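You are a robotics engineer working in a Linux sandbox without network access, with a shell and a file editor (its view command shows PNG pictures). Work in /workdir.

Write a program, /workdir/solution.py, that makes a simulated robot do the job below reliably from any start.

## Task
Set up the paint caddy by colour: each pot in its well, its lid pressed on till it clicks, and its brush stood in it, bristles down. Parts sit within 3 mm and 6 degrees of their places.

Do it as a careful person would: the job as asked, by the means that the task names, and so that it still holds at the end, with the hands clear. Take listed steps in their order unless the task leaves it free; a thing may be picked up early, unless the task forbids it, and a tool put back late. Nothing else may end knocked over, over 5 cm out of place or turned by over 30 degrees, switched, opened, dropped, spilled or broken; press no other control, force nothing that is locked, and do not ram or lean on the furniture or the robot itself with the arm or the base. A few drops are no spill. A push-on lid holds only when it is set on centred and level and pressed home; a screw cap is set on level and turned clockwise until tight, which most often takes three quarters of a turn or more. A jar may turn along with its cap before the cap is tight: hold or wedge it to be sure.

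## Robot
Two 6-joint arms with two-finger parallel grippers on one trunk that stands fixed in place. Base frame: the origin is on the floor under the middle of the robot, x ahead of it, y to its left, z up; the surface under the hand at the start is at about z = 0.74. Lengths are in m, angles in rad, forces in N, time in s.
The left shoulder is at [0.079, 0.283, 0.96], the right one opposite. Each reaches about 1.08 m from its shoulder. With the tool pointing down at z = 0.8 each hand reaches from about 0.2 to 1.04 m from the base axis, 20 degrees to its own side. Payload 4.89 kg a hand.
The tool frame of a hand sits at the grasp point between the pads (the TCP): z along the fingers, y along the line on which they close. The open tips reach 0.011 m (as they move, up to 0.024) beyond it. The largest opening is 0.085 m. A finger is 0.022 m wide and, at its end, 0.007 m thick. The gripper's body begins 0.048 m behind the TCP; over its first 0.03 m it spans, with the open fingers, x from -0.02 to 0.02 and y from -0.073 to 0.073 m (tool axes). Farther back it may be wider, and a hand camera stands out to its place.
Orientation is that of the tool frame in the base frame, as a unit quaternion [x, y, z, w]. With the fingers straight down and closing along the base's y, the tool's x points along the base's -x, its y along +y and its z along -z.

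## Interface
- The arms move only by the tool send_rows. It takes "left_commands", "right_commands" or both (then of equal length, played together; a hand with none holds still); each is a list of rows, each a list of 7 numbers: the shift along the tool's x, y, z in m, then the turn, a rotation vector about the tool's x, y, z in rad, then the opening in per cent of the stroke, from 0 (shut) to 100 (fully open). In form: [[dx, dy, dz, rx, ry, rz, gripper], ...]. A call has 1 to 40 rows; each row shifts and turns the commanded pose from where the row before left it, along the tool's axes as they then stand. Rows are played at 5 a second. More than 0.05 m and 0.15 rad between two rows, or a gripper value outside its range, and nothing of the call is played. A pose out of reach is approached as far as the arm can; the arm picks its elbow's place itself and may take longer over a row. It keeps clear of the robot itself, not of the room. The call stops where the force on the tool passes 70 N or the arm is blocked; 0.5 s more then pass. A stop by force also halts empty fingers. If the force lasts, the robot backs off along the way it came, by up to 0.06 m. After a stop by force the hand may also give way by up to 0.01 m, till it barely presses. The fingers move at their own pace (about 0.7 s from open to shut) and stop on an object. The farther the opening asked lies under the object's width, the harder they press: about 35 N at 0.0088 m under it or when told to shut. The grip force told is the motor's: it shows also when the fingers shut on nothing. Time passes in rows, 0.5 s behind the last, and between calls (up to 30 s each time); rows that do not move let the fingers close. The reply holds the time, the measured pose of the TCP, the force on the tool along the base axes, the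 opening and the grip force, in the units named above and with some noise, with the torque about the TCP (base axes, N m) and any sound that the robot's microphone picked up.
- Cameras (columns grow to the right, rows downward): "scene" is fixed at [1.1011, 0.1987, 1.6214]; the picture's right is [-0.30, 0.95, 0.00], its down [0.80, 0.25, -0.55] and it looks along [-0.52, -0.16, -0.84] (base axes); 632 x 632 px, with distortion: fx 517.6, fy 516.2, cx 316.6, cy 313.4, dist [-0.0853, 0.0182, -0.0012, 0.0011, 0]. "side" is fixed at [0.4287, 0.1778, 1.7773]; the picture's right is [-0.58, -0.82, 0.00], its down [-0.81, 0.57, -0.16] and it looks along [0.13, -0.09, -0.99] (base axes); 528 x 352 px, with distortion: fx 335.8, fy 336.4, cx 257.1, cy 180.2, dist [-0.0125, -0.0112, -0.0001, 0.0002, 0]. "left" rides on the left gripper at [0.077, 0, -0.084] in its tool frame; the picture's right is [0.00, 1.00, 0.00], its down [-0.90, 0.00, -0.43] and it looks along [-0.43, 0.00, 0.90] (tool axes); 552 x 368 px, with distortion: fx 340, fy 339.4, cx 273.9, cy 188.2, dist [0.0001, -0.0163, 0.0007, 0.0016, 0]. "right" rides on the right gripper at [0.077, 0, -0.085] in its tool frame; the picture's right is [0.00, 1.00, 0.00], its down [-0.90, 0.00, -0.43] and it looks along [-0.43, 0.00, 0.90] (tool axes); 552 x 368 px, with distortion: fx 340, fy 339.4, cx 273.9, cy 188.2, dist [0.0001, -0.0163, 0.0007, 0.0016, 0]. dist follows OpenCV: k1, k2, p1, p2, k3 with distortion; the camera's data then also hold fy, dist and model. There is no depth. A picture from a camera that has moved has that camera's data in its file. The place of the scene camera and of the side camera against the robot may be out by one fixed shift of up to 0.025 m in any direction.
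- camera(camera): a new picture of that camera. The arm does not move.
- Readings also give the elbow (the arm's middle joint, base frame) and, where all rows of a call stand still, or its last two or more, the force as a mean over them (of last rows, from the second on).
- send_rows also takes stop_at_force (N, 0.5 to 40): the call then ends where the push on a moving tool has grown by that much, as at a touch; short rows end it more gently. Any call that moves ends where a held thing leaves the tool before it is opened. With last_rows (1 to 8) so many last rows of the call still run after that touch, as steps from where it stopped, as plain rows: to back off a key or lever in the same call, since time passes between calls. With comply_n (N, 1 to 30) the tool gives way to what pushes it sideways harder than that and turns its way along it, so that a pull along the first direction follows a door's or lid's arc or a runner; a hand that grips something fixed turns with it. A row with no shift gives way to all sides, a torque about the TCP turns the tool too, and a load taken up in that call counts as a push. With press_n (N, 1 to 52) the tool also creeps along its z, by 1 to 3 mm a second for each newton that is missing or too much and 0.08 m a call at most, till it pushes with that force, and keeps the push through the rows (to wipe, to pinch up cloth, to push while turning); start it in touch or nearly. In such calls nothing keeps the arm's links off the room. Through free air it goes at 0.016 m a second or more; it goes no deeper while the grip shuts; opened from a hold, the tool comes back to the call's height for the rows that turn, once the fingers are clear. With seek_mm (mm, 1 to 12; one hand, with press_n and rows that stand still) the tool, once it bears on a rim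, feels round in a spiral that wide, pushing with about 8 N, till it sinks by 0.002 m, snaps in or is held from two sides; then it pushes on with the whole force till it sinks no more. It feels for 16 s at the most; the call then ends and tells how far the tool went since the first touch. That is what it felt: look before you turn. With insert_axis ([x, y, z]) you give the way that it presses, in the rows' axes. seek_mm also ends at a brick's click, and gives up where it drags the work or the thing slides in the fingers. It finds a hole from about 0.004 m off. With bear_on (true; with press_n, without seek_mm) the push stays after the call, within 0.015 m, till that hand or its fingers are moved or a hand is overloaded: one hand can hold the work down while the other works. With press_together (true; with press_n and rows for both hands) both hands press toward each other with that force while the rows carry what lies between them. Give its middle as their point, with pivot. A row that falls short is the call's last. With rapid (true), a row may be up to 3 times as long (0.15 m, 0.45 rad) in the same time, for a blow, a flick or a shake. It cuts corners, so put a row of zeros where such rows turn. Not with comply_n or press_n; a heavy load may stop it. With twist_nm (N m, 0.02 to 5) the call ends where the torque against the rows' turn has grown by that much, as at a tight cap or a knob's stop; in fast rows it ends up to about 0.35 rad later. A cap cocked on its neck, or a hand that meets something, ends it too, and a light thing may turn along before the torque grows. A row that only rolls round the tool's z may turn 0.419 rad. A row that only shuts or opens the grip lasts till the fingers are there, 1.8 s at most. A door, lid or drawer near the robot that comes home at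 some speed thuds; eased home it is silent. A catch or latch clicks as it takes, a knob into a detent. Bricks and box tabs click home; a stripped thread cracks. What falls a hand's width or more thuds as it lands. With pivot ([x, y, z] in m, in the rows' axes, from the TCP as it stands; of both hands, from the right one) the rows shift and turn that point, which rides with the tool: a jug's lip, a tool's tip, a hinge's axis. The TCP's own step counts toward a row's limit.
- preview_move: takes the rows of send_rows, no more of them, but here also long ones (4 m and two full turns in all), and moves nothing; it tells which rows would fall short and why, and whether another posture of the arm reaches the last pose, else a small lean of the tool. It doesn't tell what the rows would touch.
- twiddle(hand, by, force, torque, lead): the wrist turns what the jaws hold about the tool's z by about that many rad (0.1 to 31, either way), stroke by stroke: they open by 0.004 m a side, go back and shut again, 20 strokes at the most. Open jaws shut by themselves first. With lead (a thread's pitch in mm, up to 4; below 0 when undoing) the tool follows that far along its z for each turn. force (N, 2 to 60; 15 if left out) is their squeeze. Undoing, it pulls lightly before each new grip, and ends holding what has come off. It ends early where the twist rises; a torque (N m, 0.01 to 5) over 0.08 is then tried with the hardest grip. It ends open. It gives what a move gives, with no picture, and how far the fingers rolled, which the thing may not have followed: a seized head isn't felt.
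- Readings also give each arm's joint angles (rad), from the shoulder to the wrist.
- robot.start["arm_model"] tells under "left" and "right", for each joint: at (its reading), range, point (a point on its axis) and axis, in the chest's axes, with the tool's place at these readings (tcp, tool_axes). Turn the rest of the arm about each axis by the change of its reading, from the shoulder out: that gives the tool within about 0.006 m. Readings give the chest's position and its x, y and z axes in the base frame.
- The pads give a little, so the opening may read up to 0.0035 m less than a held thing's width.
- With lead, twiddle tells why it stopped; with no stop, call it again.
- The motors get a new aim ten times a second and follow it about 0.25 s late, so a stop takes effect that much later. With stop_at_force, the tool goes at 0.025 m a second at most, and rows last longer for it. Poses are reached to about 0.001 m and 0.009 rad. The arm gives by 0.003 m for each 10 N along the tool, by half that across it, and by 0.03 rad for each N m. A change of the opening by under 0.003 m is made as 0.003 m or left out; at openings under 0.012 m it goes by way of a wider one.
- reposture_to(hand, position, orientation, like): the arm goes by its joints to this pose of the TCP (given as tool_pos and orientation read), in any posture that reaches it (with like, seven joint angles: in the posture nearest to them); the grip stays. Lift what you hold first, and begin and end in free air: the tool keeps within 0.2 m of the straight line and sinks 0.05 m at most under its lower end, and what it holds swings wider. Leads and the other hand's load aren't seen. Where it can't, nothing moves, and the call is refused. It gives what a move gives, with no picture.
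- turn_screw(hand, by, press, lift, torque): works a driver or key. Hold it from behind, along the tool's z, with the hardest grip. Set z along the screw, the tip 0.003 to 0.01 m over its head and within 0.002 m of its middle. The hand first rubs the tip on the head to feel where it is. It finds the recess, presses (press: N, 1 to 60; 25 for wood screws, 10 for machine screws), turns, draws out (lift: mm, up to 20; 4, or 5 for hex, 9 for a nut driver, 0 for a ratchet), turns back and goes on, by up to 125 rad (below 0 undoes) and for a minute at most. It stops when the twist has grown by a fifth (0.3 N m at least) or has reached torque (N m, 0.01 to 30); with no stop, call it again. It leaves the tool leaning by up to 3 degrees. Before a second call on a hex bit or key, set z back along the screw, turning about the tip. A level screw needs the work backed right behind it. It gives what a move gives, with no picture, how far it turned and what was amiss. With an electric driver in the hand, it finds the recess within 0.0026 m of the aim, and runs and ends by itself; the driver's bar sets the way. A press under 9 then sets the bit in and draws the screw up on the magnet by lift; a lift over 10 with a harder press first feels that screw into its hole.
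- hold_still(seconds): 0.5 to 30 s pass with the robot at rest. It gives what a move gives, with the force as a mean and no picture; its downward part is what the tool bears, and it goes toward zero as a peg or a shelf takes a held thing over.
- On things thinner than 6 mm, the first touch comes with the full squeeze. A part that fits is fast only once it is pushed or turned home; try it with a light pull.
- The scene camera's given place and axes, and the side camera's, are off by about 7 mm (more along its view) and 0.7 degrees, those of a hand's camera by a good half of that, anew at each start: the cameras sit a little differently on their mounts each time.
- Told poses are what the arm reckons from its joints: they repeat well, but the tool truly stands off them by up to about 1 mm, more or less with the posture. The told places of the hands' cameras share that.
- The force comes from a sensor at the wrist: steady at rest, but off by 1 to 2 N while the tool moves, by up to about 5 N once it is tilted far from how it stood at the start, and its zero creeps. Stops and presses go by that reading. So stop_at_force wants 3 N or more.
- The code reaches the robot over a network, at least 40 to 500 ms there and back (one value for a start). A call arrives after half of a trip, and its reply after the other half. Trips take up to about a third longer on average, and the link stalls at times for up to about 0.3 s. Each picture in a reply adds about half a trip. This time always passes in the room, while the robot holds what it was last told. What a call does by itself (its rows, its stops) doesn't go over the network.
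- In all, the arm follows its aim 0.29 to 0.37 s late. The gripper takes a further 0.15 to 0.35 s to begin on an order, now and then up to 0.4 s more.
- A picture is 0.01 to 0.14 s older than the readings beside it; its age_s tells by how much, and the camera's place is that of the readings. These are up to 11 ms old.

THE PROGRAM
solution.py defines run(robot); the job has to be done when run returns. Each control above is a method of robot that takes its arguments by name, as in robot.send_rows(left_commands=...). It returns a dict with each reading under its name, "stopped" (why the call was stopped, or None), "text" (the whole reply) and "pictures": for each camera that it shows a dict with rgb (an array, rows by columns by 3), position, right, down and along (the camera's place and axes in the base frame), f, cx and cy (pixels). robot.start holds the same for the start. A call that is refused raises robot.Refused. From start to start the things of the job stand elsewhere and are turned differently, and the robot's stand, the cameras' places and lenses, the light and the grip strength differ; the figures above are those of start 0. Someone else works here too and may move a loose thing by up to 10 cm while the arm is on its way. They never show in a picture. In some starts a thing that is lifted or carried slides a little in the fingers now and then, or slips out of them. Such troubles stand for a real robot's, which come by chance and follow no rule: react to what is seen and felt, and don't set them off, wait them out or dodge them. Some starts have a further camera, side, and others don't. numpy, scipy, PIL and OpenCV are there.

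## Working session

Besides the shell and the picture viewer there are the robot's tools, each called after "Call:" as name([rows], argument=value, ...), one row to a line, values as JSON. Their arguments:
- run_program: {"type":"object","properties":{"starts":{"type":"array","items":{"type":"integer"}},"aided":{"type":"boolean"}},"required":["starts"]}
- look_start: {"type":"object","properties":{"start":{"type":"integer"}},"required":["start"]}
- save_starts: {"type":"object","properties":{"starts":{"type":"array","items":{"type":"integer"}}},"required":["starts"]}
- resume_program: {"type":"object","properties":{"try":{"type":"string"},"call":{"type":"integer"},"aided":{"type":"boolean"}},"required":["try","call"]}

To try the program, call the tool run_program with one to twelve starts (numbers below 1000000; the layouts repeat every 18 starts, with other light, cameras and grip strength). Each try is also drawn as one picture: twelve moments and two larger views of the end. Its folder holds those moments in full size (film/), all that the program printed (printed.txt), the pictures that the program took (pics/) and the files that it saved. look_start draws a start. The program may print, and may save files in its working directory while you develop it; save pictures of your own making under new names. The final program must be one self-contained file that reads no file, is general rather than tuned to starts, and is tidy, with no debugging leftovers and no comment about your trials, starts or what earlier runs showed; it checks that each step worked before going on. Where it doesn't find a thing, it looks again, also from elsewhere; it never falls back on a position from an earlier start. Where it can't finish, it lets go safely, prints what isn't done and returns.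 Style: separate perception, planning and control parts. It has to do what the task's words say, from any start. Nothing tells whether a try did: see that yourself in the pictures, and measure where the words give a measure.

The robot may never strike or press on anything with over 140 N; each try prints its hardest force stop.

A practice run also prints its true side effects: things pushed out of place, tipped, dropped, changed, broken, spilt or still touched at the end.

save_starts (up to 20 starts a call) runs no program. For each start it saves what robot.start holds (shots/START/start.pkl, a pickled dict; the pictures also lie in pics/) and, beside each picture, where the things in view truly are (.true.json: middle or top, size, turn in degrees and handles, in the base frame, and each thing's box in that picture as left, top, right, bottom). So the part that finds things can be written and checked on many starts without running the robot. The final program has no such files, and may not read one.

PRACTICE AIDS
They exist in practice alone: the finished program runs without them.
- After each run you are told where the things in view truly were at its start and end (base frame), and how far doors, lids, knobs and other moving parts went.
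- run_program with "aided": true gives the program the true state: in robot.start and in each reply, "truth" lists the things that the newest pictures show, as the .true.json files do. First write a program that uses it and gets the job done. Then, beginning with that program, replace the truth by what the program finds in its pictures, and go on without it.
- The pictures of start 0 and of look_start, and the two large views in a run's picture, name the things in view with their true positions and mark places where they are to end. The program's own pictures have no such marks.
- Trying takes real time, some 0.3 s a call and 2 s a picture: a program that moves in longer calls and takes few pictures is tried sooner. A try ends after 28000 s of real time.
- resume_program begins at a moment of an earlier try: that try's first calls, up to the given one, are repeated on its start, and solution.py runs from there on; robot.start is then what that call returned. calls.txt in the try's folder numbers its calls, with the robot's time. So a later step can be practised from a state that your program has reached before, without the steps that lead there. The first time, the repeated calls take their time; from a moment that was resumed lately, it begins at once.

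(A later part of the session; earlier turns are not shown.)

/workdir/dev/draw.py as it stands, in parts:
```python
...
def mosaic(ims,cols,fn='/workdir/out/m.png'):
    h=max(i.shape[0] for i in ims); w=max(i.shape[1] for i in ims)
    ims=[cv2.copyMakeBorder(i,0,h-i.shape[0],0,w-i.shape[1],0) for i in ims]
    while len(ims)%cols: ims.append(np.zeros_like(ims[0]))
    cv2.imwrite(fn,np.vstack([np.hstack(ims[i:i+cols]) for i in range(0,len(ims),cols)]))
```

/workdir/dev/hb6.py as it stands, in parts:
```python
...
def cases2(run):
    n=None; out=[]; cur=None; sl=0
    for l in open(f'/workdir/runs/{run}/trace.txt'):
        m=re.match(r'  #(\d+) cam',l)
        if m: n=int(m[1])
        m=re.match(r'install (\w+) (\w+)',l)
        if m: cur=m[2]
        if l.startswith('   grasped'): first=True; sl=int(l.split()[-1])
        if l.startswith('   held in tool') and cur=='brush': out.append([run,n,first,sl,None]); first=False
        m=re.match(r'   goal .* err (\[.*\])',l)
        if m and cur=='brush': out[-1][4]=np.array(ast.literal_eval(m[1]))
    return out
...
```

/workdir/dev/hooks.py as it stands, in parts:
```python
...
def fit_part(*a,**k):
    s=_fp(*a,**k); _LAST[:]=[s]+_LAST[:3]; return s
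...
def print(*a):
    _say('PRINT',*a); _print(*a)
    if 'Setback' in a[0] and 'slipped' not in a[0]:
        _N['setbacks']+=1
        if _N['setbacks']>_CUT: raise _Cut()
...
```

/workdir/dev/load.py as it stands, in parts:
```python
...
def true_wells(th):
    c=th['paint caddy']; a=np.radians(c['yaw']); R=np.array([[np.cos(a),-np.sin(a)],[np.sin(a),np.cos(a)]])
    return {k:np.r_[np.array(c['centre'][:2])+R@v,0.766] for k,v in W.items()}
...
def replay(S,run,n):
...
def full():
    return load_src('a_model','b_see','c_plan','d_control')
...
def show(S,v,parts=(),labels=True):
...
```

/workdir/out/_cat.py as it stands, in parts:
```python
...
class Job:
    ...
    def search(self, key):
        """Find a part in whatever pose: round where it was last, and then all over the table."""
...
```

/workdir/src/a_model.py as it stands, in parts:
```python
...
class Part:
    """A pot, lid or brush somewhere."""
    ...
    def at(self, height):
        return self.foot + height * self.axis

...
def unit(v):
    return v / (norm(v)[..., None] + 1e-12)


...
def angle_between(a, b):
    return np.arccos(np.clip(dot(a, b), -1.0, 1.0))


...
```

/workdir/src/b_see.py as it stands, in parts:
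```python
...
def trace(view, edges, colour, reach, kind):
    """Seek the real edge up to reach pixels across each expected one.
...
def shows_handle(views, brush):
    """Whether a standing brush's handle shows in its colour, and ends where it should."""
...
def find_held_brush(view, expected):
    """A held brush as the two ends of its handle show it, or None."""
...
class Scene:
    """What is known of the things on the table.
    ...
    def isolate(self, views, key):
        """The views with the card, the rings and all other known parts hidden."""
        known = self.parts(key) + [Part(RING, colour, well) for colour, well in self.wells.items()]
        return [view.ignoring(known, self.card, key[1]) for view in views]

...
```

```bash
cd /workdir; sed -n 626,642p src/b_see.py; cat src/c_plan.py
```

```text
def locate(views, guesses):
    """The sighting that the views bear out best, starting from some guessed poses, or None."""
    sightings = [fit_part(views, guess, ANY_POSE, reaches=(8, 6, 4, 2.5, 2.5)) for guess in guesses]
    best = max(sightings, key=lambda sighting: sighting.score - doubt(views, sighting))
    return best if best.outline > 0.4 + 0.6 * max(best.mouth_missing - 0.2, 0) else None


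def find_in_lid(views, goal):
    """A brush that stands through its lid's hole, or None. Its lean takes several views to tell."""
    brush = goal
    if len(views) > 1:
        axes = unit(UP + np.vstack([0 * UP, 0.1 * circle(6)]))
        feet = goal.at(HOLE_HEIGHT) - HOLE_HEIGHT * axes
        sighting = locate(views, [Part(*goal.key, foot, axis) for foot, axis in zip(feet, axes)])
        if sighting and sighting.part.matches(goal, 0.009, 0.3):
            brush = sighting.part
    return brush if shows_handle(views, brush) else None


# =============================================================================================
# Planning
# =============================================================================================

ARM_BASE = np.array([0.06, 0.42, 0.96])
ARM_OFFSET, WRIST_LINK, HAND_LENGTH = 0.134, 0.1, 0.242
LONGEST_STRETCH, ROLL_LIMIT = 0.806, 2.92
PAD_HALF_WIDTH, PAD_LENGTH, PAD_INSET, FINGER_THICKNESS = 0.011, 0.035, 0.010, 0.007
FULL_OPENING, FINGER_PLAY = 0.085, 0.017
LEANS = {POT: (0, -0.12, -0.24, -0.36, -0.48), LID: (0, -0.12, -0.24, -0.36, -0.48),
         BRUSH: (0, -0.15, -0.3, -0.45, -0.6, -0.7, -0.8)}
STEEPEST_LEAN = 0.92
STRAY_GRIP_HEIGHTS = {POT: (0.032,), LID: (0.011,),
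                      BRUSH: (0.121, 0.105, 0.09, 0.07, 0.045, 0.025, 0.138, 0.008)}

TABLE = Solid(np.array([0.8, 0.0, TABLE_Z - 0.5]), np.eye(3), (1.0, 1.0, 0.5))
SIDE_LIMIT = Solid(np.array([0.6, 1.2, 1.0]), np.eye(3), (1.0, 0.5, 1.0))


class NoWay(Trouble):
    """The arm can't get there without touching something."""


def tool_axes(yaw, lean):
    """Fingers down, tipped toward the direction yaw by -lean about their closing line."""
    return (turn_by(np.multiply.outer(yaw, UP)) @ np.diag([-1.0, 1.0, -1.0])
            @ turn_by(np.multiply.outer(lean, [0.0, 1.0, 0.0])))


def hand_spheres(width):
    """Centres (tool frame) and radii of spheres that fill the gripper and its camera."""
    tip, half = tip_depth(width), width / 2
    finger = [(x, half + 0.0055, tip - back, 0.006)
              for x in (-0.005, 0.005) for back in (0.005, 0.016, 0.027, 0.038)]
    finger += [(0, half + 0.017, tip - 0.05, 0.015), (0, half + 0.012, -0.065, 0.02),
               (0, 0.05, -0.088, 0.02), (0, 0.015, -0.07, 0.022), (0.08, 0.012, -0.099, 0.024)]
    body = [(-0.04, 0, -0.103, 0.024), (0, 0, -0.115, 0.042), (0, 0, -0.16, 0.042),
            (0.045, 0, -0.115, 0.025), (0, 0, -0.2, 0.045)]
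    spheres = np.vstack([finger, np.multiply(finger, (1, -1, 1, 1)), body])
    return spheres[:, :3], spheres[:, 3]


def part_spheres(part):
    shape = part.shape
    if shape is BRUSH:
        heights = np.linspace(0.006, shape.height - 0.006, 9)
        return part.at(heights[:, None]), np.full(9, shape.radius + 0.001)
    return part.middle[None], np.array([np.hypot(shape.radius, 0.4 * shape.height)])


def crowding(clearance):
    return np.where(clearance > 0.001, 10 * np.exp(-np.maximum(clearance, 0) / 0.006), np.inf)


class Arm:
    """Where an arm can reach, and what it would touch there."""

    def __init__(self, side):
        self.sign = 1 if side == "left" else -1
        self.base = ARM_BASE * (1, self.sign, 1)
        self.rest = Pose(np.array([0.38, 0.42 * self.sign, 1.12]), tool_axes(0.0, 0.0))
        self.other_arm = Solid(np.array([0.2, -0.45 * self.sign, 1.3]), np.eye(3), (0.26, 0.15, 0.2))

    def heading(self, wrist):
        span = level(wrist - self.base)
        return (np.arctan2(span[..., 1], span[..., 0])
                + self.sign * np.arcsin(np.minimum(ARM_OFFSET / norm(span), 1)))

    def posture(self, poses):
        """The arm's heading, its wrist's roll, and the three wrist joints from the hand back."""
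        across, along = poses.axes[..., 0], poses.axes[..., 2]
        wrist = poses.position - HAND_LENGTH * along
        heading = self.heading(wrist)
        lateral = np.stack([-np.sin(heading), np.cos(heading), 0 * heading], axis=-1)
        back = unit(np.cross(lateral, along))
        roll = np.arctan2(dot(np.cross(across, back), along), dot(across, back))
        bend = wrist + WRIST_LINK * back
        return heading, roll, np.stack([wrist, bend, bend + self.sign * ARM_OFFSET * lateral], -2)

    def strain(self, poses):
        """How near these poses are to the arm's limits; infinite beyond them."""
        _, roll, joints = self.posture(poses)
        stretch = norm(joints[..., 2, :] - self.base)
        cost = (np.maximum(stretch - 0.76, 0) / 0.04) ** 2 + 0.15 * np.abs(roll)
        folded = norm(level(joints[..., 2, :] - self.base)) < 0.17
        within = (stretch < LONGEST_STRETCH) & ~folded & (np.abs(roll) < ROLL_LIMIT)
        return np.where(within, cost, np.inf)

    def clearance(self, poses, spheres, solids):
        """The least gap between the solids and the wrist or some spheres fixed to the tool."""
        centres = np.concatenate([poses.to_base(spheres[0]), self.posture(poses)[2]], axis=-2)
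        radii = np.r_[spheres[1], 0.062, 0.062, 0.062]
        return np.min([(solid.distance(centres) - radii).min(axis=-1)
                       for solid in solids + [self.other_arm, SIDE_LIMIT]], axis=0)

    def sweep(self, start, end, step):
        """Poses along the straight way from start to end that keeps the wrist within its range."""
        turn = end.axes @ start.axes.T
        *_, z, w = Rotation.from_matrix(turn).as_quat()
        wanted = sum(self.posture(end)[:2]) - sum(self.posture(start)[:2])
        twist = wanted + wrapped(2 * np.arctan2(z, w) - wanted)
        swing = vector_of(turn_by(-twist * UP) @ turn)
        shift = end.position - start.position
        count = int(max(norm(shift) / step, (abs(twist) + norm(swing)) / 0.14)) + 1
        shares = np.linspace(0, 1, count + 1)[:, None]
        return Pose(start.position + shares * shift,
                    turn_by(shares * twist * UP) @ turn_by(shares * swing) @ start.axes)


def loaded_spheres(pose, width, held):
    """The hand's spheres and those of the part that it holds at this pose."""
    centres, radii = hand_spheres(width)
    if held is None:
        return centres, radii
    more_centres, more_radii = part_spheres(held)
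    return np.vstack([centres, pose.to_tool(more_centres)]), np.r_[radii, more_radii]


def plan_route(arm, start, end, width, held, solids):
    """Corners of a way that goes straight up or down, across, and straight down or up.

    What is held goes no higher than it has to, so that it would not fall far.
    """
    spheres = loaded_spheres(start, width, held)
    ends = np.array([start.position[2], end.position[2]])
    sideways = unit(np.cross(UP, end.position - start.position))
    inward = unit(level(arm.base - (start.position + end.position) / 2))
    detours = [*np.outer((0, -0.05, 0.05, -0.1, 0.1, -0.2, 0.2), sideways), 0.15 * inward]
    heights = np.union1d(np.arange(ends.min(), ends.max() + 0.28, 0.015), ends)
    wanted = ends.min() if held else ends.max()
    options = sorted(product(heights, detours), key=lambda o: abs(o[0] - wanted) + 0.7 * norm(o[1]))
    best, best_gap = None, 0.002
    for z, detour in options:
        first, last = (pose.shifted((z - pose.position[2]) * UP) for pose in (start, end))
        corners = [first, last]
        if detour.any():
            straight = arm.sweep(first, last, 0.01)
            corners.insert(1, straight[len(straight.position) // 2].shifted(detour))
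        checked = [start] * int(z < ends[0]) + corners + [end] * int(z < ends[1])
        legs = [arm.sweep(a, b, 0.01) for a, b in zip(checked, checked[1:])]
        if all(np.isfinite(arm.strain(leg[1:])).all() for leg in legs):
            gap = min(arm.clearance(leg, spheres, solids + [TABLE]).min() for leg in legs)
            if gap > best_gap:
                best, best_gap = corners + [end], gap + 0.002
            if gap > 0.016:
                break
    if best is None:
        raise NoWay("there is no free way for the arm")
    return best


def opening_for(part, axes):
    return span(part, axes) + FINGER_PLAY


def grip_pose(part, axes, height=None):
    """The pose in which a tool with these axes takes a part at a height along it.

    The tips stay clear of what the part rests on, and of what its foot may be stood on.
    """
    tip, half = tip_depth(span(part, axes)), opening_for(part, axes) / 2 + FINGER_THICKNESS
    depth = tip + 0.004 if endwise(part, axes) else tip - PAD_INSET
    pose = Pose(part.at(height or part.shape.grip_height) - depth * axes[:, 2], axes)
    floors = [(part.foot, part.axis)] * int(slant(pose, part) < 1.2) + [(part.lowest * UP, UP)]
    for origin, normal in floors:
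        corners = pose.to_base(grid((-PAD_HALF_WIDTH, PAD_HALF_WIDTH), (-half, half), [tip]))
        pose = pose.shifted(max(0.0028 - dot(corners - origin, normal).min(), 0) * normal)
    return pose


def bite(pose, part):
    """The length of a part's side that lies between the pads."""
    x, _, z = pose.to_tool(part.at(np.arange(0, part.shape.height, 0.001)[:, None])).T
    inset = tip_depth(2 * part.shape.radius) - z
    return 0.001 * np.sum((np.abs(x) < PAD_HALF_WIDTH) & (inset > 0.0005) & (inset < PAD_LENGTH))


def slant(pose, part):
    """How far the tool is from coming straight onto the part's top."""
    return angle_between(-pose.axes[:, 2], part.axis)


def spins(pose, about):
    return pose.turned(turn_by(np.outer(np.arange(48) * np.pi / 24, UP)), about)


def awkwardness(arm, poses, width, solids):
    """How hard it is for the open hand to come down to each of these poses and to leave it."""
    spheres = hand_spheres(width)
    gap = np.min([arm.clearance(poses.shifted(rise * UP), spheres, solids)
                  for rise in (0, 0.012, 0.025, 0.05, 0.08)], axis=0)
    strain = np.maximum(arm.strain(poses), arm.strain(poses.shifted(0.11 * UP)))
    cost = crowding(gap) + strain + 0.5 * np.isinf(arm.strain(poses.shifted(0.17 * UP)))
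    return np.where(arm.clearance(poses, spheres, [TABLE]) > 0.002, cost, np.inf)


def best_spin(arm, pose, part, solids):
    """The cost and the pose of the least awkward turn of a grip about the vertical through a part."""
    poses = spins(pose, part.middle)
    cost = awkwardness(arm, poses, opening_for(part, pose.axes), solids)
    return cost.min(), poses[cost.argmin()]


def plan_grip(arm, part, scene):
    """The cost and the pose of the best grip on a part that also brings it to its goal."""
    goal, solids, options = scene.goal(*part.key), scene.solids(part.key), []
    for lean in LEANS[part.shape]:
        axes = tool_axes(0.0, lean)
        (take, pose), (put, _) = (best_spin(arm, grip_pose(p, axes), p, solids) for p in (part, goal))
        options.append((take + put + 3 * abs(lean) - 0.8 * arm.sign * part.foot[1], pose))
    return min(options, key=lambda option: option[0])


def delivery_pose(pose, held, goal):
    """The nearest pose that brings what the tool holds at pose to the goal."""
    return pose.turned(turn_onto(held.axis, goal.axis), held.foot).shifted(goal.foot - held.foot)


def plan_delivery(arm, pose, held, goal, solids):
    cost, best = best_spin(arm, delivery_pose(pose, held, goal), goal, solids)
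    if np.isinf(cost):
        raise Trouble(f"the {held} can't be brought to its place as it is held")
    return best


def stray_grips(arm, part, solids, failed):
    """Costs and poses of the grips on a part in any pose: the best first, failed ones last."""
    shape, heading = part.shape, np.arctan2(part.axis[1], part.axis[0])
    yaws, leans, banks = grid((heading, heading + np.pi), np.linspace(-0.9, 0.9, 17),
                              np.arange(32) * np.pi / 16).T
    sidewise = turn_by(np.outer(banks, part.axis)) @ tool_axes(yaws, leans)
    sidewise = sidewise[(np.abs(sidewise[:, 2, 1]) < 0.4) & (sidewise[:, 2, 2] < -np.cos(STEEPEST_LEAN))]
    families = [[pose for pose in (grip_pose(part, axes, height) for axes in sidewise)
                 if bite(pose, part) > 0.0075] for height in STRAY_GRIP_HEIGHTS[shape]]
    if shape is not BRUSH and abs(part.axis[2]) < 0.4:
        yaws, leans = grid((heading - np.pi / 2, heading + np.pi / 2), np.linspace(-0.6, 0.6, 7)).T
        ends = turn_onto(unit(level(part.axis)), part.axis) @ tool_axes(yaws, leans)
        families.append([grip_pose(part, axes, shape.height / 2) for axes in ends])
    options = []
    for rank, family in enumerate(families):
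        if family:
            poses = Pose(np.array([p.position for p in family]), np.array([p.axes for p in family]))
            width = opening_for(part, family[0].axes)
            own = [arm.clearance(poses.shifted(rise * UP), hand_spheres(width), [part.solid])
                   for rise in (0, 0.012, 0.025)]
            cost = (awkwardness(arm, poses, width, solids) + rank + 8 * np.abs(poses.axes[:, 2, 1])
                    + angle_between(poses.axes[:, :, 2], -UP))
            for pose in failed:
                cost += 25 * ((norm(poses.position - pose.position) < 0.02)
                              & (norm(vector_of(poses.axes @ pose.axes.T)) < 0.45))
            options += zip(np.where(np.min(own, axis=0) > 0.002, cost, np.inf), family)
    return sorted((option for option in options if np.isfinite(option[0])), key=lambda o: o[0])


def free_spots(arm, solids, front):
    """Costs and places of some spots on the arm's side of the table that have room round them."""
    spots = grid(np.arange(front + 0.06, 0.84, 0.02), arm.sign * np.arange(-0.16, 0.45, 0.02), [TABLE_Z])
    room = np.min([solid.distance(spots + 0.02 * UP) for solid in solids], axis=0)
    handy = np.array([0.62, 0.3 * arm.sign, TABLE_Z])
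    cost = 30 * np.maximum(0.14 - room, 0) + 4 * norm(spots - handy)
    cost[room < 0.05] = np.inf
    chosen = []
    while len(chosen) < 3 and np.isfinite(cost.min()):
        chosen.append((cost.min(), spots[cost.argmin()]))
        cost[norm(spots - chosen[-1][1]) < 0.1] = np.inf
    return chosen


def plan_laying(arm, grip, part, spot, solids):
    """Lay a part on its side at a spot, turned so that it can then be taken from its top end.

    Gives the cost, the tool's pose and the part as it will lie.
    """
    shape, options = part.shape, []
    closing = unit(level(grip.axes[:, 1]))
    for axis in np.outer((1, -1), closing if endwise(part, grip.axes) else np.cross(closing, UP)):
        lying = replace(part, foot=spot + shape.radius * UP - shape.height / 2 * axis, axis=axis)
        put = delivery_pose(grip, part, lying)
        if angle_between(put.axes[:, 2], -UP) > STEEPEST_LEAN or dot(axis, part.axis) < -0.5:
            continue
        heading = np.arctan2(axis[1], axis[0])
        retakes = [grip_pose(lying, tool_axes(heading + turn, lean), STRAY_GRIP_HEIGHTS[shape][0])
                   for turn, lean in ((0, np.pi / 4), (np.pi, -np.pi / 4))]
        retakes = [pose for pose in retakes if not seen_end_on(lying, pose)]
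        putting, *retaking = (awkwardness(arm, spins(pose, spot), opening_for(lying, pose.axes), solids)
                              for pose in [put] + retakes)
        cost = putting + np.min(retaking, axis=0)
        put = spins(put, spot)[cost.argmin()]
        options.append((cost.min(), put, part.carried(grip, put)))
    return min(options, key=lambda option: option[0], default=(np.inf, None, None))


def plan_retrieval(arm, part, scene):
    """Plan to take up a stray part: to its goal at once, else to stand it, else to lay it anew.

    Gives the cost, the grip, and the tool's pose and the part's where it is set down on the way.
    """
    goal, solids = scene.goal(*part.key), scene.solids(part.key)
    grips = stray_grips(arm, part, solids, scene.failed_grips)
    spots = free_spots(arm, solids, scene.front)
    options = [(np.inf, None, None, None)]
    from_top = [o for o in grips if slant(o[1], part) < STEEPEST_LEAN and not seen_end_on(part, o[1])]
    for take, grip in from_top[:40]:
        angle = slant(grip, part)
        if dot(grip.position - part.foot, part.axis) > 0.1 if part.shape is BRUSH else angle < 0.3:
            cost, _ = best_spin(arm, delivery_pose(grip, part, goal), goal, solids)
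            options.append((take + cost + 3 * angle, grip, None, None))
        elif part.shape is not BRUSH:
            for stay, spot in spots:
                standing = Part(*part.key, spot)
                cost, put = best_spin(arm, delivery_pose(grip, part, standing), standing, solids)
                options.append((take + cost + stay + 5, grip, put, standing))
    if min(option[0] for option in options) > 20:
        crosswise = [o for o in grips if abs(slant(o[1], part) - np.pi / 2) < STEEPEST_LEAN][:12]
        for (take, grip), (stay, spot) in product(crosswise, spots):
            cost, put, lying = plan_laying(arm, grip, part, spot, solids)
            options.append((take + cost + stay + 20, grip, put, lying))
    return min(options, key=lambda option: option[0])


def plan_viewpoint(arm, view, pose, rises, points, width, held, solids):
    """A pose a little over pose, and not that of the last view, from which the points are seen.

    held is what the fingers hold, as it would be at pose.
    """
    ahead = unit(level(-pose.axes[:, 0]))
    offsets = grid(np.arange(-0.135, 0.061, 0.015), (0, -0.025, 0.025, -0.05, 0.05), rises)
    poses = pose.shifted(offsets @ [ahead, np.cross(UP, ahead), UP])
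    in_sight = view.share_in_sight(poses, points, width, held and held.carried(pose, view.tool))
    gap = arm.clearance(poses, loaded_spheres(pose, width, held), solids + [TABLE])
    cost = (12 * (1 - np.minimum(in_sight, 0.85 if held else 1.0)) + crowding(gap - 0.004)
            + norm(offsets * (10, 14, 20 if held else 5))
            + 0.3 * arm.strain(poses) + 2 * (norm(poses.position - view.tool.position) < 0.02))
    if np.isinf(cost.min()):
        raise Trouble("there is no room to look from")
    return poses[cost.argmin()]


def points_round(centre, radius, depth=0.0):
    """A level circle round centre, its middle, and a point under it."""
    return np.vstack([centre + radius * circle(12), centre, centre - depth * UP])


def plan_look_round(arm, centre, solids, count):
    """Poses that look at centre from as different sides and distances as the arm can reach."""
    heading = arm.heading(centre)
    roll, lean, tip, distance = grid(np.arange(-1.8, 1.81, 0.3), (-0.25, 0, 0.35), (0, 0.25, 0.5),
                                     (0.11, 0.15, 0.28)).T
    outward = np.array([np.sin(heading), -np.cos(heading), 0])
    axes = turn_by(np.outer(tip, outward)) @ tool_axes(heading + roll, lean)
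    poses = Pose(centre - distance[:, None] * axes[:, :, 2], axes)
    steep = unit(poses.position + axes @ CAMERA - centre)[:, 2] > 0.72
    free = arm.clearance(poses, hand_spheres(FULL_OPENING), solids) > 0.035
    usable = np.flatnonzero(steep & free & np.isfinite(arm.strain(poses.shifted(0.04 * UP))))
    if len(usable) < count:
        raise Trouble("a place can't be looked at from enough sides")
    features = np.c_[axes[:, :, 0], 2.5 * axes[:, :, 2], 10 * distance][usable]
    chosen = [np.argmin(roll[usable] + distance[usable])]
    while len(chosen) < count:
        chosen.append(np.argmax(norm(features[:, None] - features[chosen]).min(axis=1)))
    return [poses[index] for index in sorted(usable[chosen], key=lambda index: roll[index])]


def survey_poses(arm, round_number):
    """Poses high over the arm's half of the table; each round looks from other places."""
    shift = (0.03, 0.04, 0.02) * np.sin(round_number * np.array([2.1, 1.3, 0.7]))
    stations = ((0.58, 0.33, 0.3), (0.68, 0.33, 0.0), (0.72, 0.29, -0.35), (0.72, 0.12, -0.35),
                (0.64, 0.12, 0.12))
    return [Pose(np.array([x, arm.sign * y, 1.15]) + shift, tool_axes(0.0, lean))
            for x, y, lean in stations]


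def press_pose(lid, axes, width):
    """The pose near these axes in which both finger tips, or their lower edges, touch a lid's top."""
    edge = -PAD_HALF_WIDTH * np.sign(axes[2, 0])
    if angle_between(axes[:, 2], -UP) < 0.09:
        axes, edge = turn_onto(axes[:, 2], -UP) @ axes, 0.0
    return Pose(lid.at(LID.height) - axes @ [edge, 0, tip_depth(width)], axes)
```

```bash
cd /workdir/dev; grep -n -A45 "search orange brush" ../runs/021_start70/trace.txt | head -110 | cut -c1-220; grep TILTED ../runs/021_*/trace.txt; cat load.py draw.py
```

```text
745:search orange brush
746-  #553 t840 l n29 d90.9 g100  pos [0.5689, 0.1954, 1.0241] F [-1.3, -0.3, -0.6] w 0.0851 0.0 
747-  #554 t842 l n4 d139.3 g100  pos [0.5694, 0.1958, 0.885] F [-0.9, -0.4, -0.3] w 0.0851 0.1 
748-  #555 cam left
749-  #556 t843 l n4 d158.0 g100  pos [0.5694, 0.1959, 1.0427] F [-1.1, -0.2, -1.2] w 0.0851 0.0 
750-  #557 t847 l n16 d111.2 g100  pos [0.6659, 0.1163, 1.0433] F [-1.0, -0.5, -0.8] w 0.0851 0.1 
751-  #558 cam left
752-  #559 t852 l n20 d190.4 g100  pos [0.4383, 0.1273, 1.0433] F [-0.9, -0.9, 0.1] w 0.0851 0.1 
753-  #560 t853 l n1 d27.6 g100  pos [0.437, 0.1276, 1.0153] F [-1.4, -0.7, 0.6] w 0.0851 0.1 
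754-  #561 cam left
755-  #562 t856 l n6 d129.4 g100  pos [0.5357, 0.2132, 1.016] F [-1.4, -0.9, 0.2] w 0.0851 0.0 
756-  #563 t857 l n4 d149.4 g100  pos [0.5352, 0.2135, 0.8667] F [-2.0, -0.2, 0.2] w 0.0851 0.1 
757-  #564 cam left
758-   looked [0.583, 0.165, 0.78] 4
759-   placed? orange brush True 4 err [-2.6, 0.0, -1.0] true_tilt 7 top [9.3, 2.9, 0.7]
760-   exactly orange brush truth ([0.586, 0.165, 0.821], 'tilt', 7, 'yaw', -78.0)
761-   noted orange brush [0.585 0.163 0.821] [0.11 0.06 0.99] astray err [-0.9, -1.6, 0.3] true_tilt 7
762-retrieve orange brush
763-   retrieval left lean 6 slant 1 then None
764-  #565 t868 l n2 d68.2 g100  pos [0.5355, 0.2138, 0.9348] F [-1.0, -0.8, -0.3] w 0.0851 0.1 
765-  #566 t871 l n12 d69.3 g100  pos [0.5922, 0.167, 0.9349] F [-0.3, 0.2, -0.5] w 0.0851 0.0 
766-  #567 t872 l n1 d0.0 g40  pos [0.592, 0.1669, 0.935] F [-0.4, 0.4, -0.5] w 0.0339 0.1 
767-  #568 t875 l n1 d43.5 g40 {'stop_at_force': 5} pos [0.5917, 0.1681, 0.891] F [-1.4, -0.3, -0.5] w 0.0339 0.0 
768-  #569 t876 l n1 d5.5 g40 {'stop_at_force': 5} pos [0.5923, 0.1668, 0.886] F [-0.7, 0.2, -0.3] w 0.0339 0.0 
769-  #570 cam left
770-PRINT Setback: the orange brush is no longer between the fingers.
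771-  #571 t877 l n2 d50.0 g40  pos [0.5915, 0.1673, 0.9357] F [0.3, 0.0, -1.3] w 0.0339 0.0 
772:search orange brush
773-  #572 t882 l n22 d24.8 g40  pos [0.5716, 0.1937, 0.9353] F [-0.9, -0.3, 0.1] w 0.0339 0.1 
774-  #573 t884 l n2 d50.5 g40  pos [0.5738, 0.1941, 0.9038] F [-3.8, 0.7, 41.9] w 0.0367 9.7 
775-  #574 t885 l n1 d19.2 g40  pos [0.5753, 0.1933, 0.8996] F [-1.3, 0.0, -0.9] w 0.0497 0.1 stopped in row 1 (left hand): the force on the tool passed its limit at 77 N (the readings are from after the stop)
776-PRINT Setback: the left hand has met something on its way.
777-  #575 t886 l n2 d50.0 g40  pos [0.5756, 0.1936, 0.9517] F [-1.1, -0.1, -1.0] w 0.0343 0.1 
778:search orange brush
779-survey
780-  #576 t888 l n5 d218.0 g40  pos [0.5754, 0.1932, 1.1692] F [-0.8, -0.5, -0.5] w 0.0343 0.0 
781-  #577 t892 l n20 d131.2 g40  pos [0.5535, 0.35, 1.1698] F [-0.3, -0.4, -1.2] w 0.0343 0.1 
782-  #578 t894 l n1 d0.0 g100  pos [0.5538, 0.35, 1.1696] F [-0.2, -0.4, -0.9] w 0.0851 0.0 
783-  #579 cam left
784-  #580 t896 l n3 d99.7 g100  pos [0.6538, 0.3506, 1.1699] F [-0.9, -0.8, 0.1] w 0.0851 0.2 
785-  #581 cam left
786-  #582 t898 l n3 d56.5 g100  pos [0.6945, 0.3107, 1.1696] F [-1.0, -0.2, -0.2] w 0.0851 0.1 
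787-  #583 cam left
788-  #584 t900 l n4 d170.1 g100  pos [0.6937, 0.1416, 1.171] F [-1.0, -0.3, -0.7] w 0.0851 0.0 
789-  #585 cam left
790-  #586 t903 l n4 d79.2 g100  pos [0.614, 0.1397, 1.1701] F [-0.4, -0.1, -0.4] w 0.0851 0.1 
791-  #587 cam left
792-  #588 t906 l n9 d365.1 g100  pos [0.379, 0.4193, 1.1704] F [-0.4, -0.5, -1.1] w 0.0851 0.1 
793-  #589 t907 l n2 d50.4 g100  pos [0.3801, 0.4208, 1.12] F [-0.2, 0.0, -0.8] w 0.0851 0.1 
794-  #590 t908 r n2 d50.9 g40  pos [0.379, -0.4189, 1.1699] F [0.2, -0.3, -0.4] w 0.0343 0.1 
795-  #591 t910 r n5 d205.8 g40  pos [0.5541, -0.3088, 1.1696] F [-0.5, -1.0, -0.1] w 0.0343 0.1 
796-  #592 t912 r n1 d0.0 g100  pos [0.5541, -0.3091, 1.1696] F [-0.4, -1.1, -0.4] w 0.0851 0.0 
797-  #593 cam right
798-  #594 t913 r n3 d99.4 g100  pos [0.654, -0.3091, 1.1699] F [-0.2, -0.4, -0.1] w 0.0851 0.0 
799-  #595 cam right
800-  #596 t915 r n3 d56.1 g100  pos [0.6932, -0.2696, 1.1701] F [0.6, -0.2, -0.8] w 0.0851 0.0 
801-  #597 cam right
802-  #598 t918 r n4 d170.2 g100  pos [0.6939, -0.1001, 1.1698] F [0.7, 0.6, -0.1] w 0.0851 0.1 
803-  #599 cam right
804-  #600 t920 r n4 d79.3 g100  pos [0.6147, -0.0984, 1.1691] F [-0.1, -0.3, -0.1] w 0.0851 0.1 
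805-  #601 cam right
806-   endsurvey
807-   rough [[0.604, 0.15, 0.844]] truth ([0.588, 0.163, 0.82], 'tilt', 12, 'yaw', -72.0)
808-  #602 t925 r n9 d398.1 g100  pos [0.3802, -0.4201, 1.1717] F [0.5, -0.2, 0.1] w 0.0851 0.0 
809-  #603 t926 r n2 d51.7 g100  pos [0.3795, -0.4196, 1.1201] F [-0.3, -0.4, 0.1] w 0.0851 0.0 
810-  #604 t930 l n19 d247.5 g100  pos [0.5663, 0.1871, 1.1198] F [-1.5, 0.0, 0.4] w 0.0851 0.1 
811-  #605 t932 l n6 d243.3 g100  pos [0.5655, 0.1866, 0.8779] F [-1.3, -0.7, 2.3] w 0.0851 0.5 
812-  #606 cam left
813-  #607 t934 l n4 d165.1 g100  pos [0.5653, 0.1877, 1.0423] F [-1.2, -0.1, -0.4] w 0.0851 0.1 
814-  #608 t936 l n6 d121.0 g100  pos [0.5613, 0.0643, 1.0434] F [0.0, 0.2, -0.4] w 0.0851 0.1 
815-  #609 cam left
816-  #610 t941 l n16 d137.4 g100  pos [0.6997, 0.1574, 1.0417] F [-0.5, -0.5, -1.4] w 0.0851 0.0 
817-  #611 cam left
818-  #612 t945 l n16 d222.7 g100  pos [0.4575, 0.1145, 1.0427] F [-0.7, -1.3, -0.2] w 0.0851 0.0 
819-  #613 t946 l n1 d27.0 g100  pos [0.4568, 0.1145, 1.0152] F [-1.0, -1.0, 0.8] w 0.0851 0.1 
820-  #614 cam left
821-   looked [0.604, 0.15, 0.78] 4
822-   placed? orange brush False 4 err [-4.6, 2.0, 0.0] true_tilt 12 top None
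823-   exactly None truth ([0.588, 0.163, 0.82], 'tilt', 12, 'yaw', -72.0)
--
921:search orange brush
922-  #681 t1078 l n16 d121.9 g40  pos [0.5695, 0.195, 0.9365] F [-0.4, -0.2, -0.2] w 0.0343 0.1 
923-  #682 t1079 l n2 d51.7 g40  pos [0.5698, 0.1951, 0.8857] F [-0.2, -0.1, 0.0] w 0.0343 0.1 
924-  #683 t1081 l n1 d0.0 g100  pos [0.5698, 0.1951, 0.8858] F [-0.2, -0.2, 0.1] w 0.0851 0.0 
925-  #684 cam left
926-  #685 t1083 l n4 d157.2 g100  pos [0.5695, 0.1953, 1.0424] F [-0.8, -0.6, -1.4] w 0.0851 0.1 
927-  #686 t1087 l n16 d110.9 g100  pos [0.6662, 0.1176, 1.0433] F [-1.1, -0.2, -0.4] w 0.0851 0.0 
928-  #687 cam left
929-  #688 t1092 l n20 d190.4 g100  pos [0.4373, 0.1261, 1.043] F [-0.7, -0.6, -0.3] w 0.0851 0.1 
930-  #689 t1093 l n1 d27.3 g100  pos [0.4378, 0.1271, 1.0152] F [-1.0, -1.0, 0.7] w 0.0851 0.0 
931-  #690 cam left
932-  #691 t1095 l n5 d129.2 g100  pos [0.5354, 0.2132, 1.0156] F [-1.3, -0.2, -0.5] w 0.0851 0.0 
933-  #692 t1096 l n4 d149.0 g100  pos [0.5346, 0.2134, 0.8666] F [-1.1, -0.3, 0.3] w 0.0851 0.1 
934-  #693 cam left
935-   looked [0.583, 0.165, 0.78] 4
936-   placed? orange brush True 4 err [-4.5, 0.1, 0.0] true_tilt 13 top [0.0, 0.0, 0.0]
937-   exactly orange brush truth ([0.588, 0.163, 0.82], 'tilt', 13, 'yaw', -74.0)
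938-   noted orange brush [0.584 0.163 0.82 ] [0. 0. 1.] placed err [-4.5, 0.1, 0.0] true_tilt 13
939-inspect
940-  #694 t1098 l n2 d81.7 g100  pos [0.5352, 0.2136, 0.9483] F [-1.6, -0.8, -0.5] w 0.0851 0.0 
941-  #695 t1105 l n32 d70.3 g100  pos [0.6419, 0.1529, 0.9488] F [-0.9, -0.3, -0.8] w 0.0851 0.1 
942-  #696 cam left
943-  #697 t1108 l n8 d118.3 g100  pos [0.5347, 0.0948, 0.9483] F [-0.7, -0.7, 0.6] w 0.0851 0.1 
944-  #698 t1109 l n1 d27.3 g100  pos [0.5342, 0.0936, 0.9211] F [-1.0, -0.8, 0.8] w 0.0851 0.0 
945-  #699 cam left
946-  #700 t1110 l n4 d144.9 g100  pos [0.5345, 0.0941, 1.0663] F [-1.1, -0.8, 0.1] w 0.0851 0.1 
947-  #701 t1116 l n21 d146.2 g100  pos [0.7143, 0.1529, 1.0663] F [-0.4, 0.0, -1.7] w 0.0851 0.1 
948-  #702 cam left
949-  #703 t1120 l n14 d229.9 g100  pos [0.4752, 0.0906, 1.0655] F [-0.4, -0.2, 0.5] w 0.0851 0.0 
950-  #704 t1120 l n1 d26.8 g100  pos [0.475, 0.0921, 1.0388] F [-0.9, -0.3, 0.8] w 0.0851 0.0 
../runs/021_start68/trace.txt:   TILTED green brush 6.3
../runs/021_start68/trace.txt:   TILTED yellow brush 5.2
../runs/021_start68/trace.txt:   TILTED red brush 3.8
../runs/021_start70/trace.txt:   TILTED red brush 3.9
../runs/021_start70/trace.txt:   TILTED orange brush 3.9
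../runs/021_start71/trace.txt:   TILTED green brush 6.3
../runs/021_start71/trace.txt:   TILTED red brush 4.0
import pickle, glob, json, sys, time
import numpy as np
def load_src(*names):
    g={}
    src=''.join(open(f'/workdir/src/{n}.py').read() for n in names)
    open('/workdir/out/_cat.py','w').write(src)
    sys.path.insert(0,'/workdir/out')
    import importlib, _cat
    return _cat
def truth(s):
    th={}
    for f in glob.glob(f'/workdir/shots/{s}/pics/*.true.json'):
        for t in json.load(open(f))['things']: th[t['name']]=t
    return th
NAME={'pot':'paint pot','lid':'funnel lid','brush':'chubby brush'}
W={'red':(-.088,.0372),'yellow':(0,.0372),'blue':(.088,.0372),'orange':(-.044,-.0378),'green':(.044,-.0378)}
def true_wells(th):
    c=th['paint caddy']; a=np.radians(c['yaw']); R=np.array([[np.cos(a),-np.sin(a)],[np.sin(a),np.cos(a)]])
    return {k:np.r_[np.array(c['centre'][:2])+R@v,0.766] for k,v in W.items()}
_C={}
def replay(S,run,n):
    import cv2
    if run not in _C: _C[run]=pickle.load(open(f'/workdir/runs/{run}/views.pkl','rb'))
    e=[e for e in _C[run] if e['n']==n][0]
    fs=sorted(glob.glob(f'/workdir/runs/{run}/pics/*_{e["side"]}.png'),key=lambda f:int(f.split('/')[-1].split('_')[0]))
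    k=[x['n'] for x in _C[run] if x['side']==e['side']]
    f=fs[len(fs)-len(k)+k.index(n)]
    pic=json.load(open(f[:-4]+'.json')); pic['rgb']=cv2.imread(f)[...,::-1]
    v=S.View(pic,S.Pose(*e['pose']),e['width'],e['mount'],e['white']); v.file=f
    held=e['held'] and S.Part({s.name:s for s in S.STACK}[e['held'][0]],*e['held'][1:])
    return v,held,e['truth']
def true_part(S,truth,shape,c):
    t=truth[f'{c} {NAME[shape.name]}']; return S.Part(shape,c,np.array(t['centre'])-[0,0,shape.height/2])
def full():
    return load_src('a_model','b_see','c_plan','d_control')
PAL=np.array([[255,0,0],[255,255,0],[0,0,255],[255,140,0],[0,200,0],[150,110,70],[200,200,200],[40,40,40]],np.uint8)
def show(S,v,parts=(),labels=True):
    import cv2
    im=np.ascontiguousarray((np.sqrt((v.rgb/1.5).clip(0,1))*255).astype(np.uint8)[...,::-1])
    for p in parts:
        for fn in [S.outline_edges]+[S.mouth_edges]*bool(p.shape.mouths):
            e=fn(p.shape,p.foot[None],p.axis[None],v.eye,48)
            for q in v.project(e.points[e.valid]): cv2.circle(im,tuple(np.rint(q*8).astype(int)),7,(255,0,255),-1,cv2.LINE_AA,3)
    return np.hstack([im,PAL[v.labels][...,::-1]]) if labels else im
import numpy as np, cv2
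def overlay(S,v,parts,sc=4,pad=14,gain=None):
    pts=[]
    for p,col in parts:
        for fn in [S.outline_edges]+[S.mouth_edges]*bool(p.shape.mouths):
            e=fn(p.shape,p.foot[None],p.axis[None],v.eye,64); pts+=[(q,col) for q in v.project(e.points[e.valid])]
    a=np.array([q for q,_ in pts]); lo=np.maximum(a.min(0)-pad,0).astype(int); hi=np.minimum(a.max(0)+pad,[552,368]).astype(int)
    c=v.rgb[lo[1]:hi[1],lo[0]:hi[0]]
    im=(np.sqrt((c/ (gain or np.percentile(c,99))).clip(0,1))*255).astype(np.uint8)
    im=np.ascontiguousarray(cv2.resize(im,None,fx=sc,fy=sc,interpolation=cv2.INTER_CUBIC)[...,::-1])
    for q,col in pts: cv2.circle(im,tuple(np.rint(((q-lo+.5)*sc-.5)*8).astype(int)),10,col,-1,cv2.LINE_AA,3)
    return im
def mosaic(ims,cols,fn='/workdir/out/m.png'):
    h=max(i.shape[0] for i in ims); w=max(i.shape[1] for i in ims)
    ims=[cv2.copyMakeBorder(i,0,h-i.shape[0],0,w-i.shape[1],0) for i in ims]
    while len(ims)%cols: ims.append(np.zeros_like(ims[0]))
    cv2.imwrite(fn,np.vstack([np.hstack(ims[i:i+cols]) for i in range(0,len(ims),cols)]))
```

```bash
cd /workdir/dev; cat > fr.py <<'EOF'
from load import *; from draw import *
import re
S=full()
ims=[]
for run in ['021_start68','021_start70','021_start71']:
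    L=open(f'/workdir/runs/{run}/trace.txt').read().splitlines()
    for i,l in enumerate(L):
        if l.startswith('retrieve') and 'brush' in l:
            c=l.split()[1]
            m=re.search(r'\[(.*?)\] \[(.*?)\]',[x for x in L[:i] if f'noted {c} brush' in x][-1]); mid=np.array(m[1].split(),float); ax=S.unit(np.array(m[2].split(),float))
            j=next(k for k in range(i,len(L)) if ' cam ' in L[k]); n=int(L[j].split()[0][1:])
            v,_,tr=replay(S,run,n)
            p=S.Part(S.BRUSH,c,mid-.071*ax,ax)
            sc=S.Scene(); sc.wells=true_wells(tr); sc.placed={k for k in S.ALL_KEYS if k!=p.key}
            vi=sc.isolate([v],p.key)[0]
            out=[]
            for vv in (v,vi):
                s=S.fit_part([vv],p,S.RESTING,reaches=(12,8,4,2.5)); out.append((round(s.score,2),np.round((s.part.at(.121)-p.at(.121))*1e3,1).tolist(),round(np.degrees(S.angle_between(s.part.axis,p.axis)),1)))
            hb=S.find_held_brush(v,p)
            print(run,n,c,'fail' if 'no longer' in L[j+1] else 'ok',out, hb and np.round((hb.at(.121)-p.at(.121))*1e3,1), S.shows_handle([vi],p),S.shows_handle([v],p))
            ims.append(cv2.resize(show(S,v,[p],False),None,fx=.8,fy=.8))
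mosaic(ims,4)
EOF
python3 fr.py
```

```text
021_start68 470 green ok [(np.float64(0.48), [-1.6, -1.6, 0.6], np.float64(1.8)), (np.float64(0.8), [-2.2, -0.8, 0.9], np.float64(0.4))] [ 0.7 -4.1 -0.1] True True
021_start68 611 yellow ok [(np.float64(0.46), [0.4, 1.3, 0.7], np.float64(0.6)), (np.float64(0.53), [0.2, 0.2, 0.1], np.float64(0.3))] [ 0.  -3.4 -0.6] True True
021_start68 648 orange fail [(np.float64(0.02), [-0.8, -2.7, -0.1], np.float64(3.4)), (np.float64(0.0), [0.0, 0.0, 0.0], np.float64(0.0))] None True True
021_start68 681 red fail [(np.float64(0.25), [-0.5, -0.0, 0.2], np.float64(0.2)), (np.float64(0.0), [0.0, 0.0, 0.0], np.float64(0.0))] [-0.1 -2.5 -0.6] False True
021_start68 701 red ok [(np.float64(0.4), [0.1, -0.6, 0.6], np.float64(1.1)), (np.float64(0.83), [0.0, 0.2, 0.4], np.float64(0.4))] [-0.1  2.3  0.2] True True
021_start68 756 orange fail [(np.float64(0.39), [0.4, 0.5, -0.5], np.float64(1.2)), (np.float64(0.3), [-0.4, 1.1, -0.0], np.float64(0.8))] [ 3.5  2.8 -0.5] True True
021_start68 803 orange fail [(np.float64(0.39), [1.2, -1.6, 1.1], np.float64(5.6)), (np.float64(0.0), [-2.1, 1.9, -0.1], np.float64(0.4))] [-0.1  1.1  5.9] True True
021_start70 570 orange fail [(np.float64(0.16), [-0.4, 0.3, 0.3], np.float64(0.7)), (np.float64(0.0), [0.0, 0.0, 0.0], np.float64(0.0))] [ 1.7  1.7 -1.3] False True
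021_start70 659 red ok [(np.float64(0.48), [0.5, -0.2, 0.5], np.float64(1.0)), (np.float64(0.83), [0.3, -0.4, 0.6], np.float64(0.7))] [ 0.5 -0.1  1.6] True True
021_start71 549 green ok [(np.float64(0.4), [-1.6, -0.6, 2.0], np.float64(1.2)), (np.float64(0.83), [-1.5, -1.0, 2.0], np.float64(1.1))] [-1.6 -1.3  3.3] True True
021_start71 588 red fail [(np.float64(0.22), [-0.5, -0.3, 0.3], np.float64(2.5)), (np.float64(0.0), [0.3, 0.0, 0.0], np.float64(0.0))] [ 2.5 -0.5 -0.4] True True
021_start71 608 red fail [(np.float64(0.39), [-1.1, -0.3, 0.6], np.float64(2.7)), (np.float64(0.43), [0.1, 0.2, 0.1], np.float64(0.5))] [ 2.8  1.3 -1. ] True True
021_start71 628 red ok [(np.float64(0.43), [-0.5, -0.7, 0.0], np.float64(1.2)), (np.float64(0.77), [-0.4, -0.7, 0.0], np.float64(1.0))] [-3.  -0.7 -1.2] True True
```

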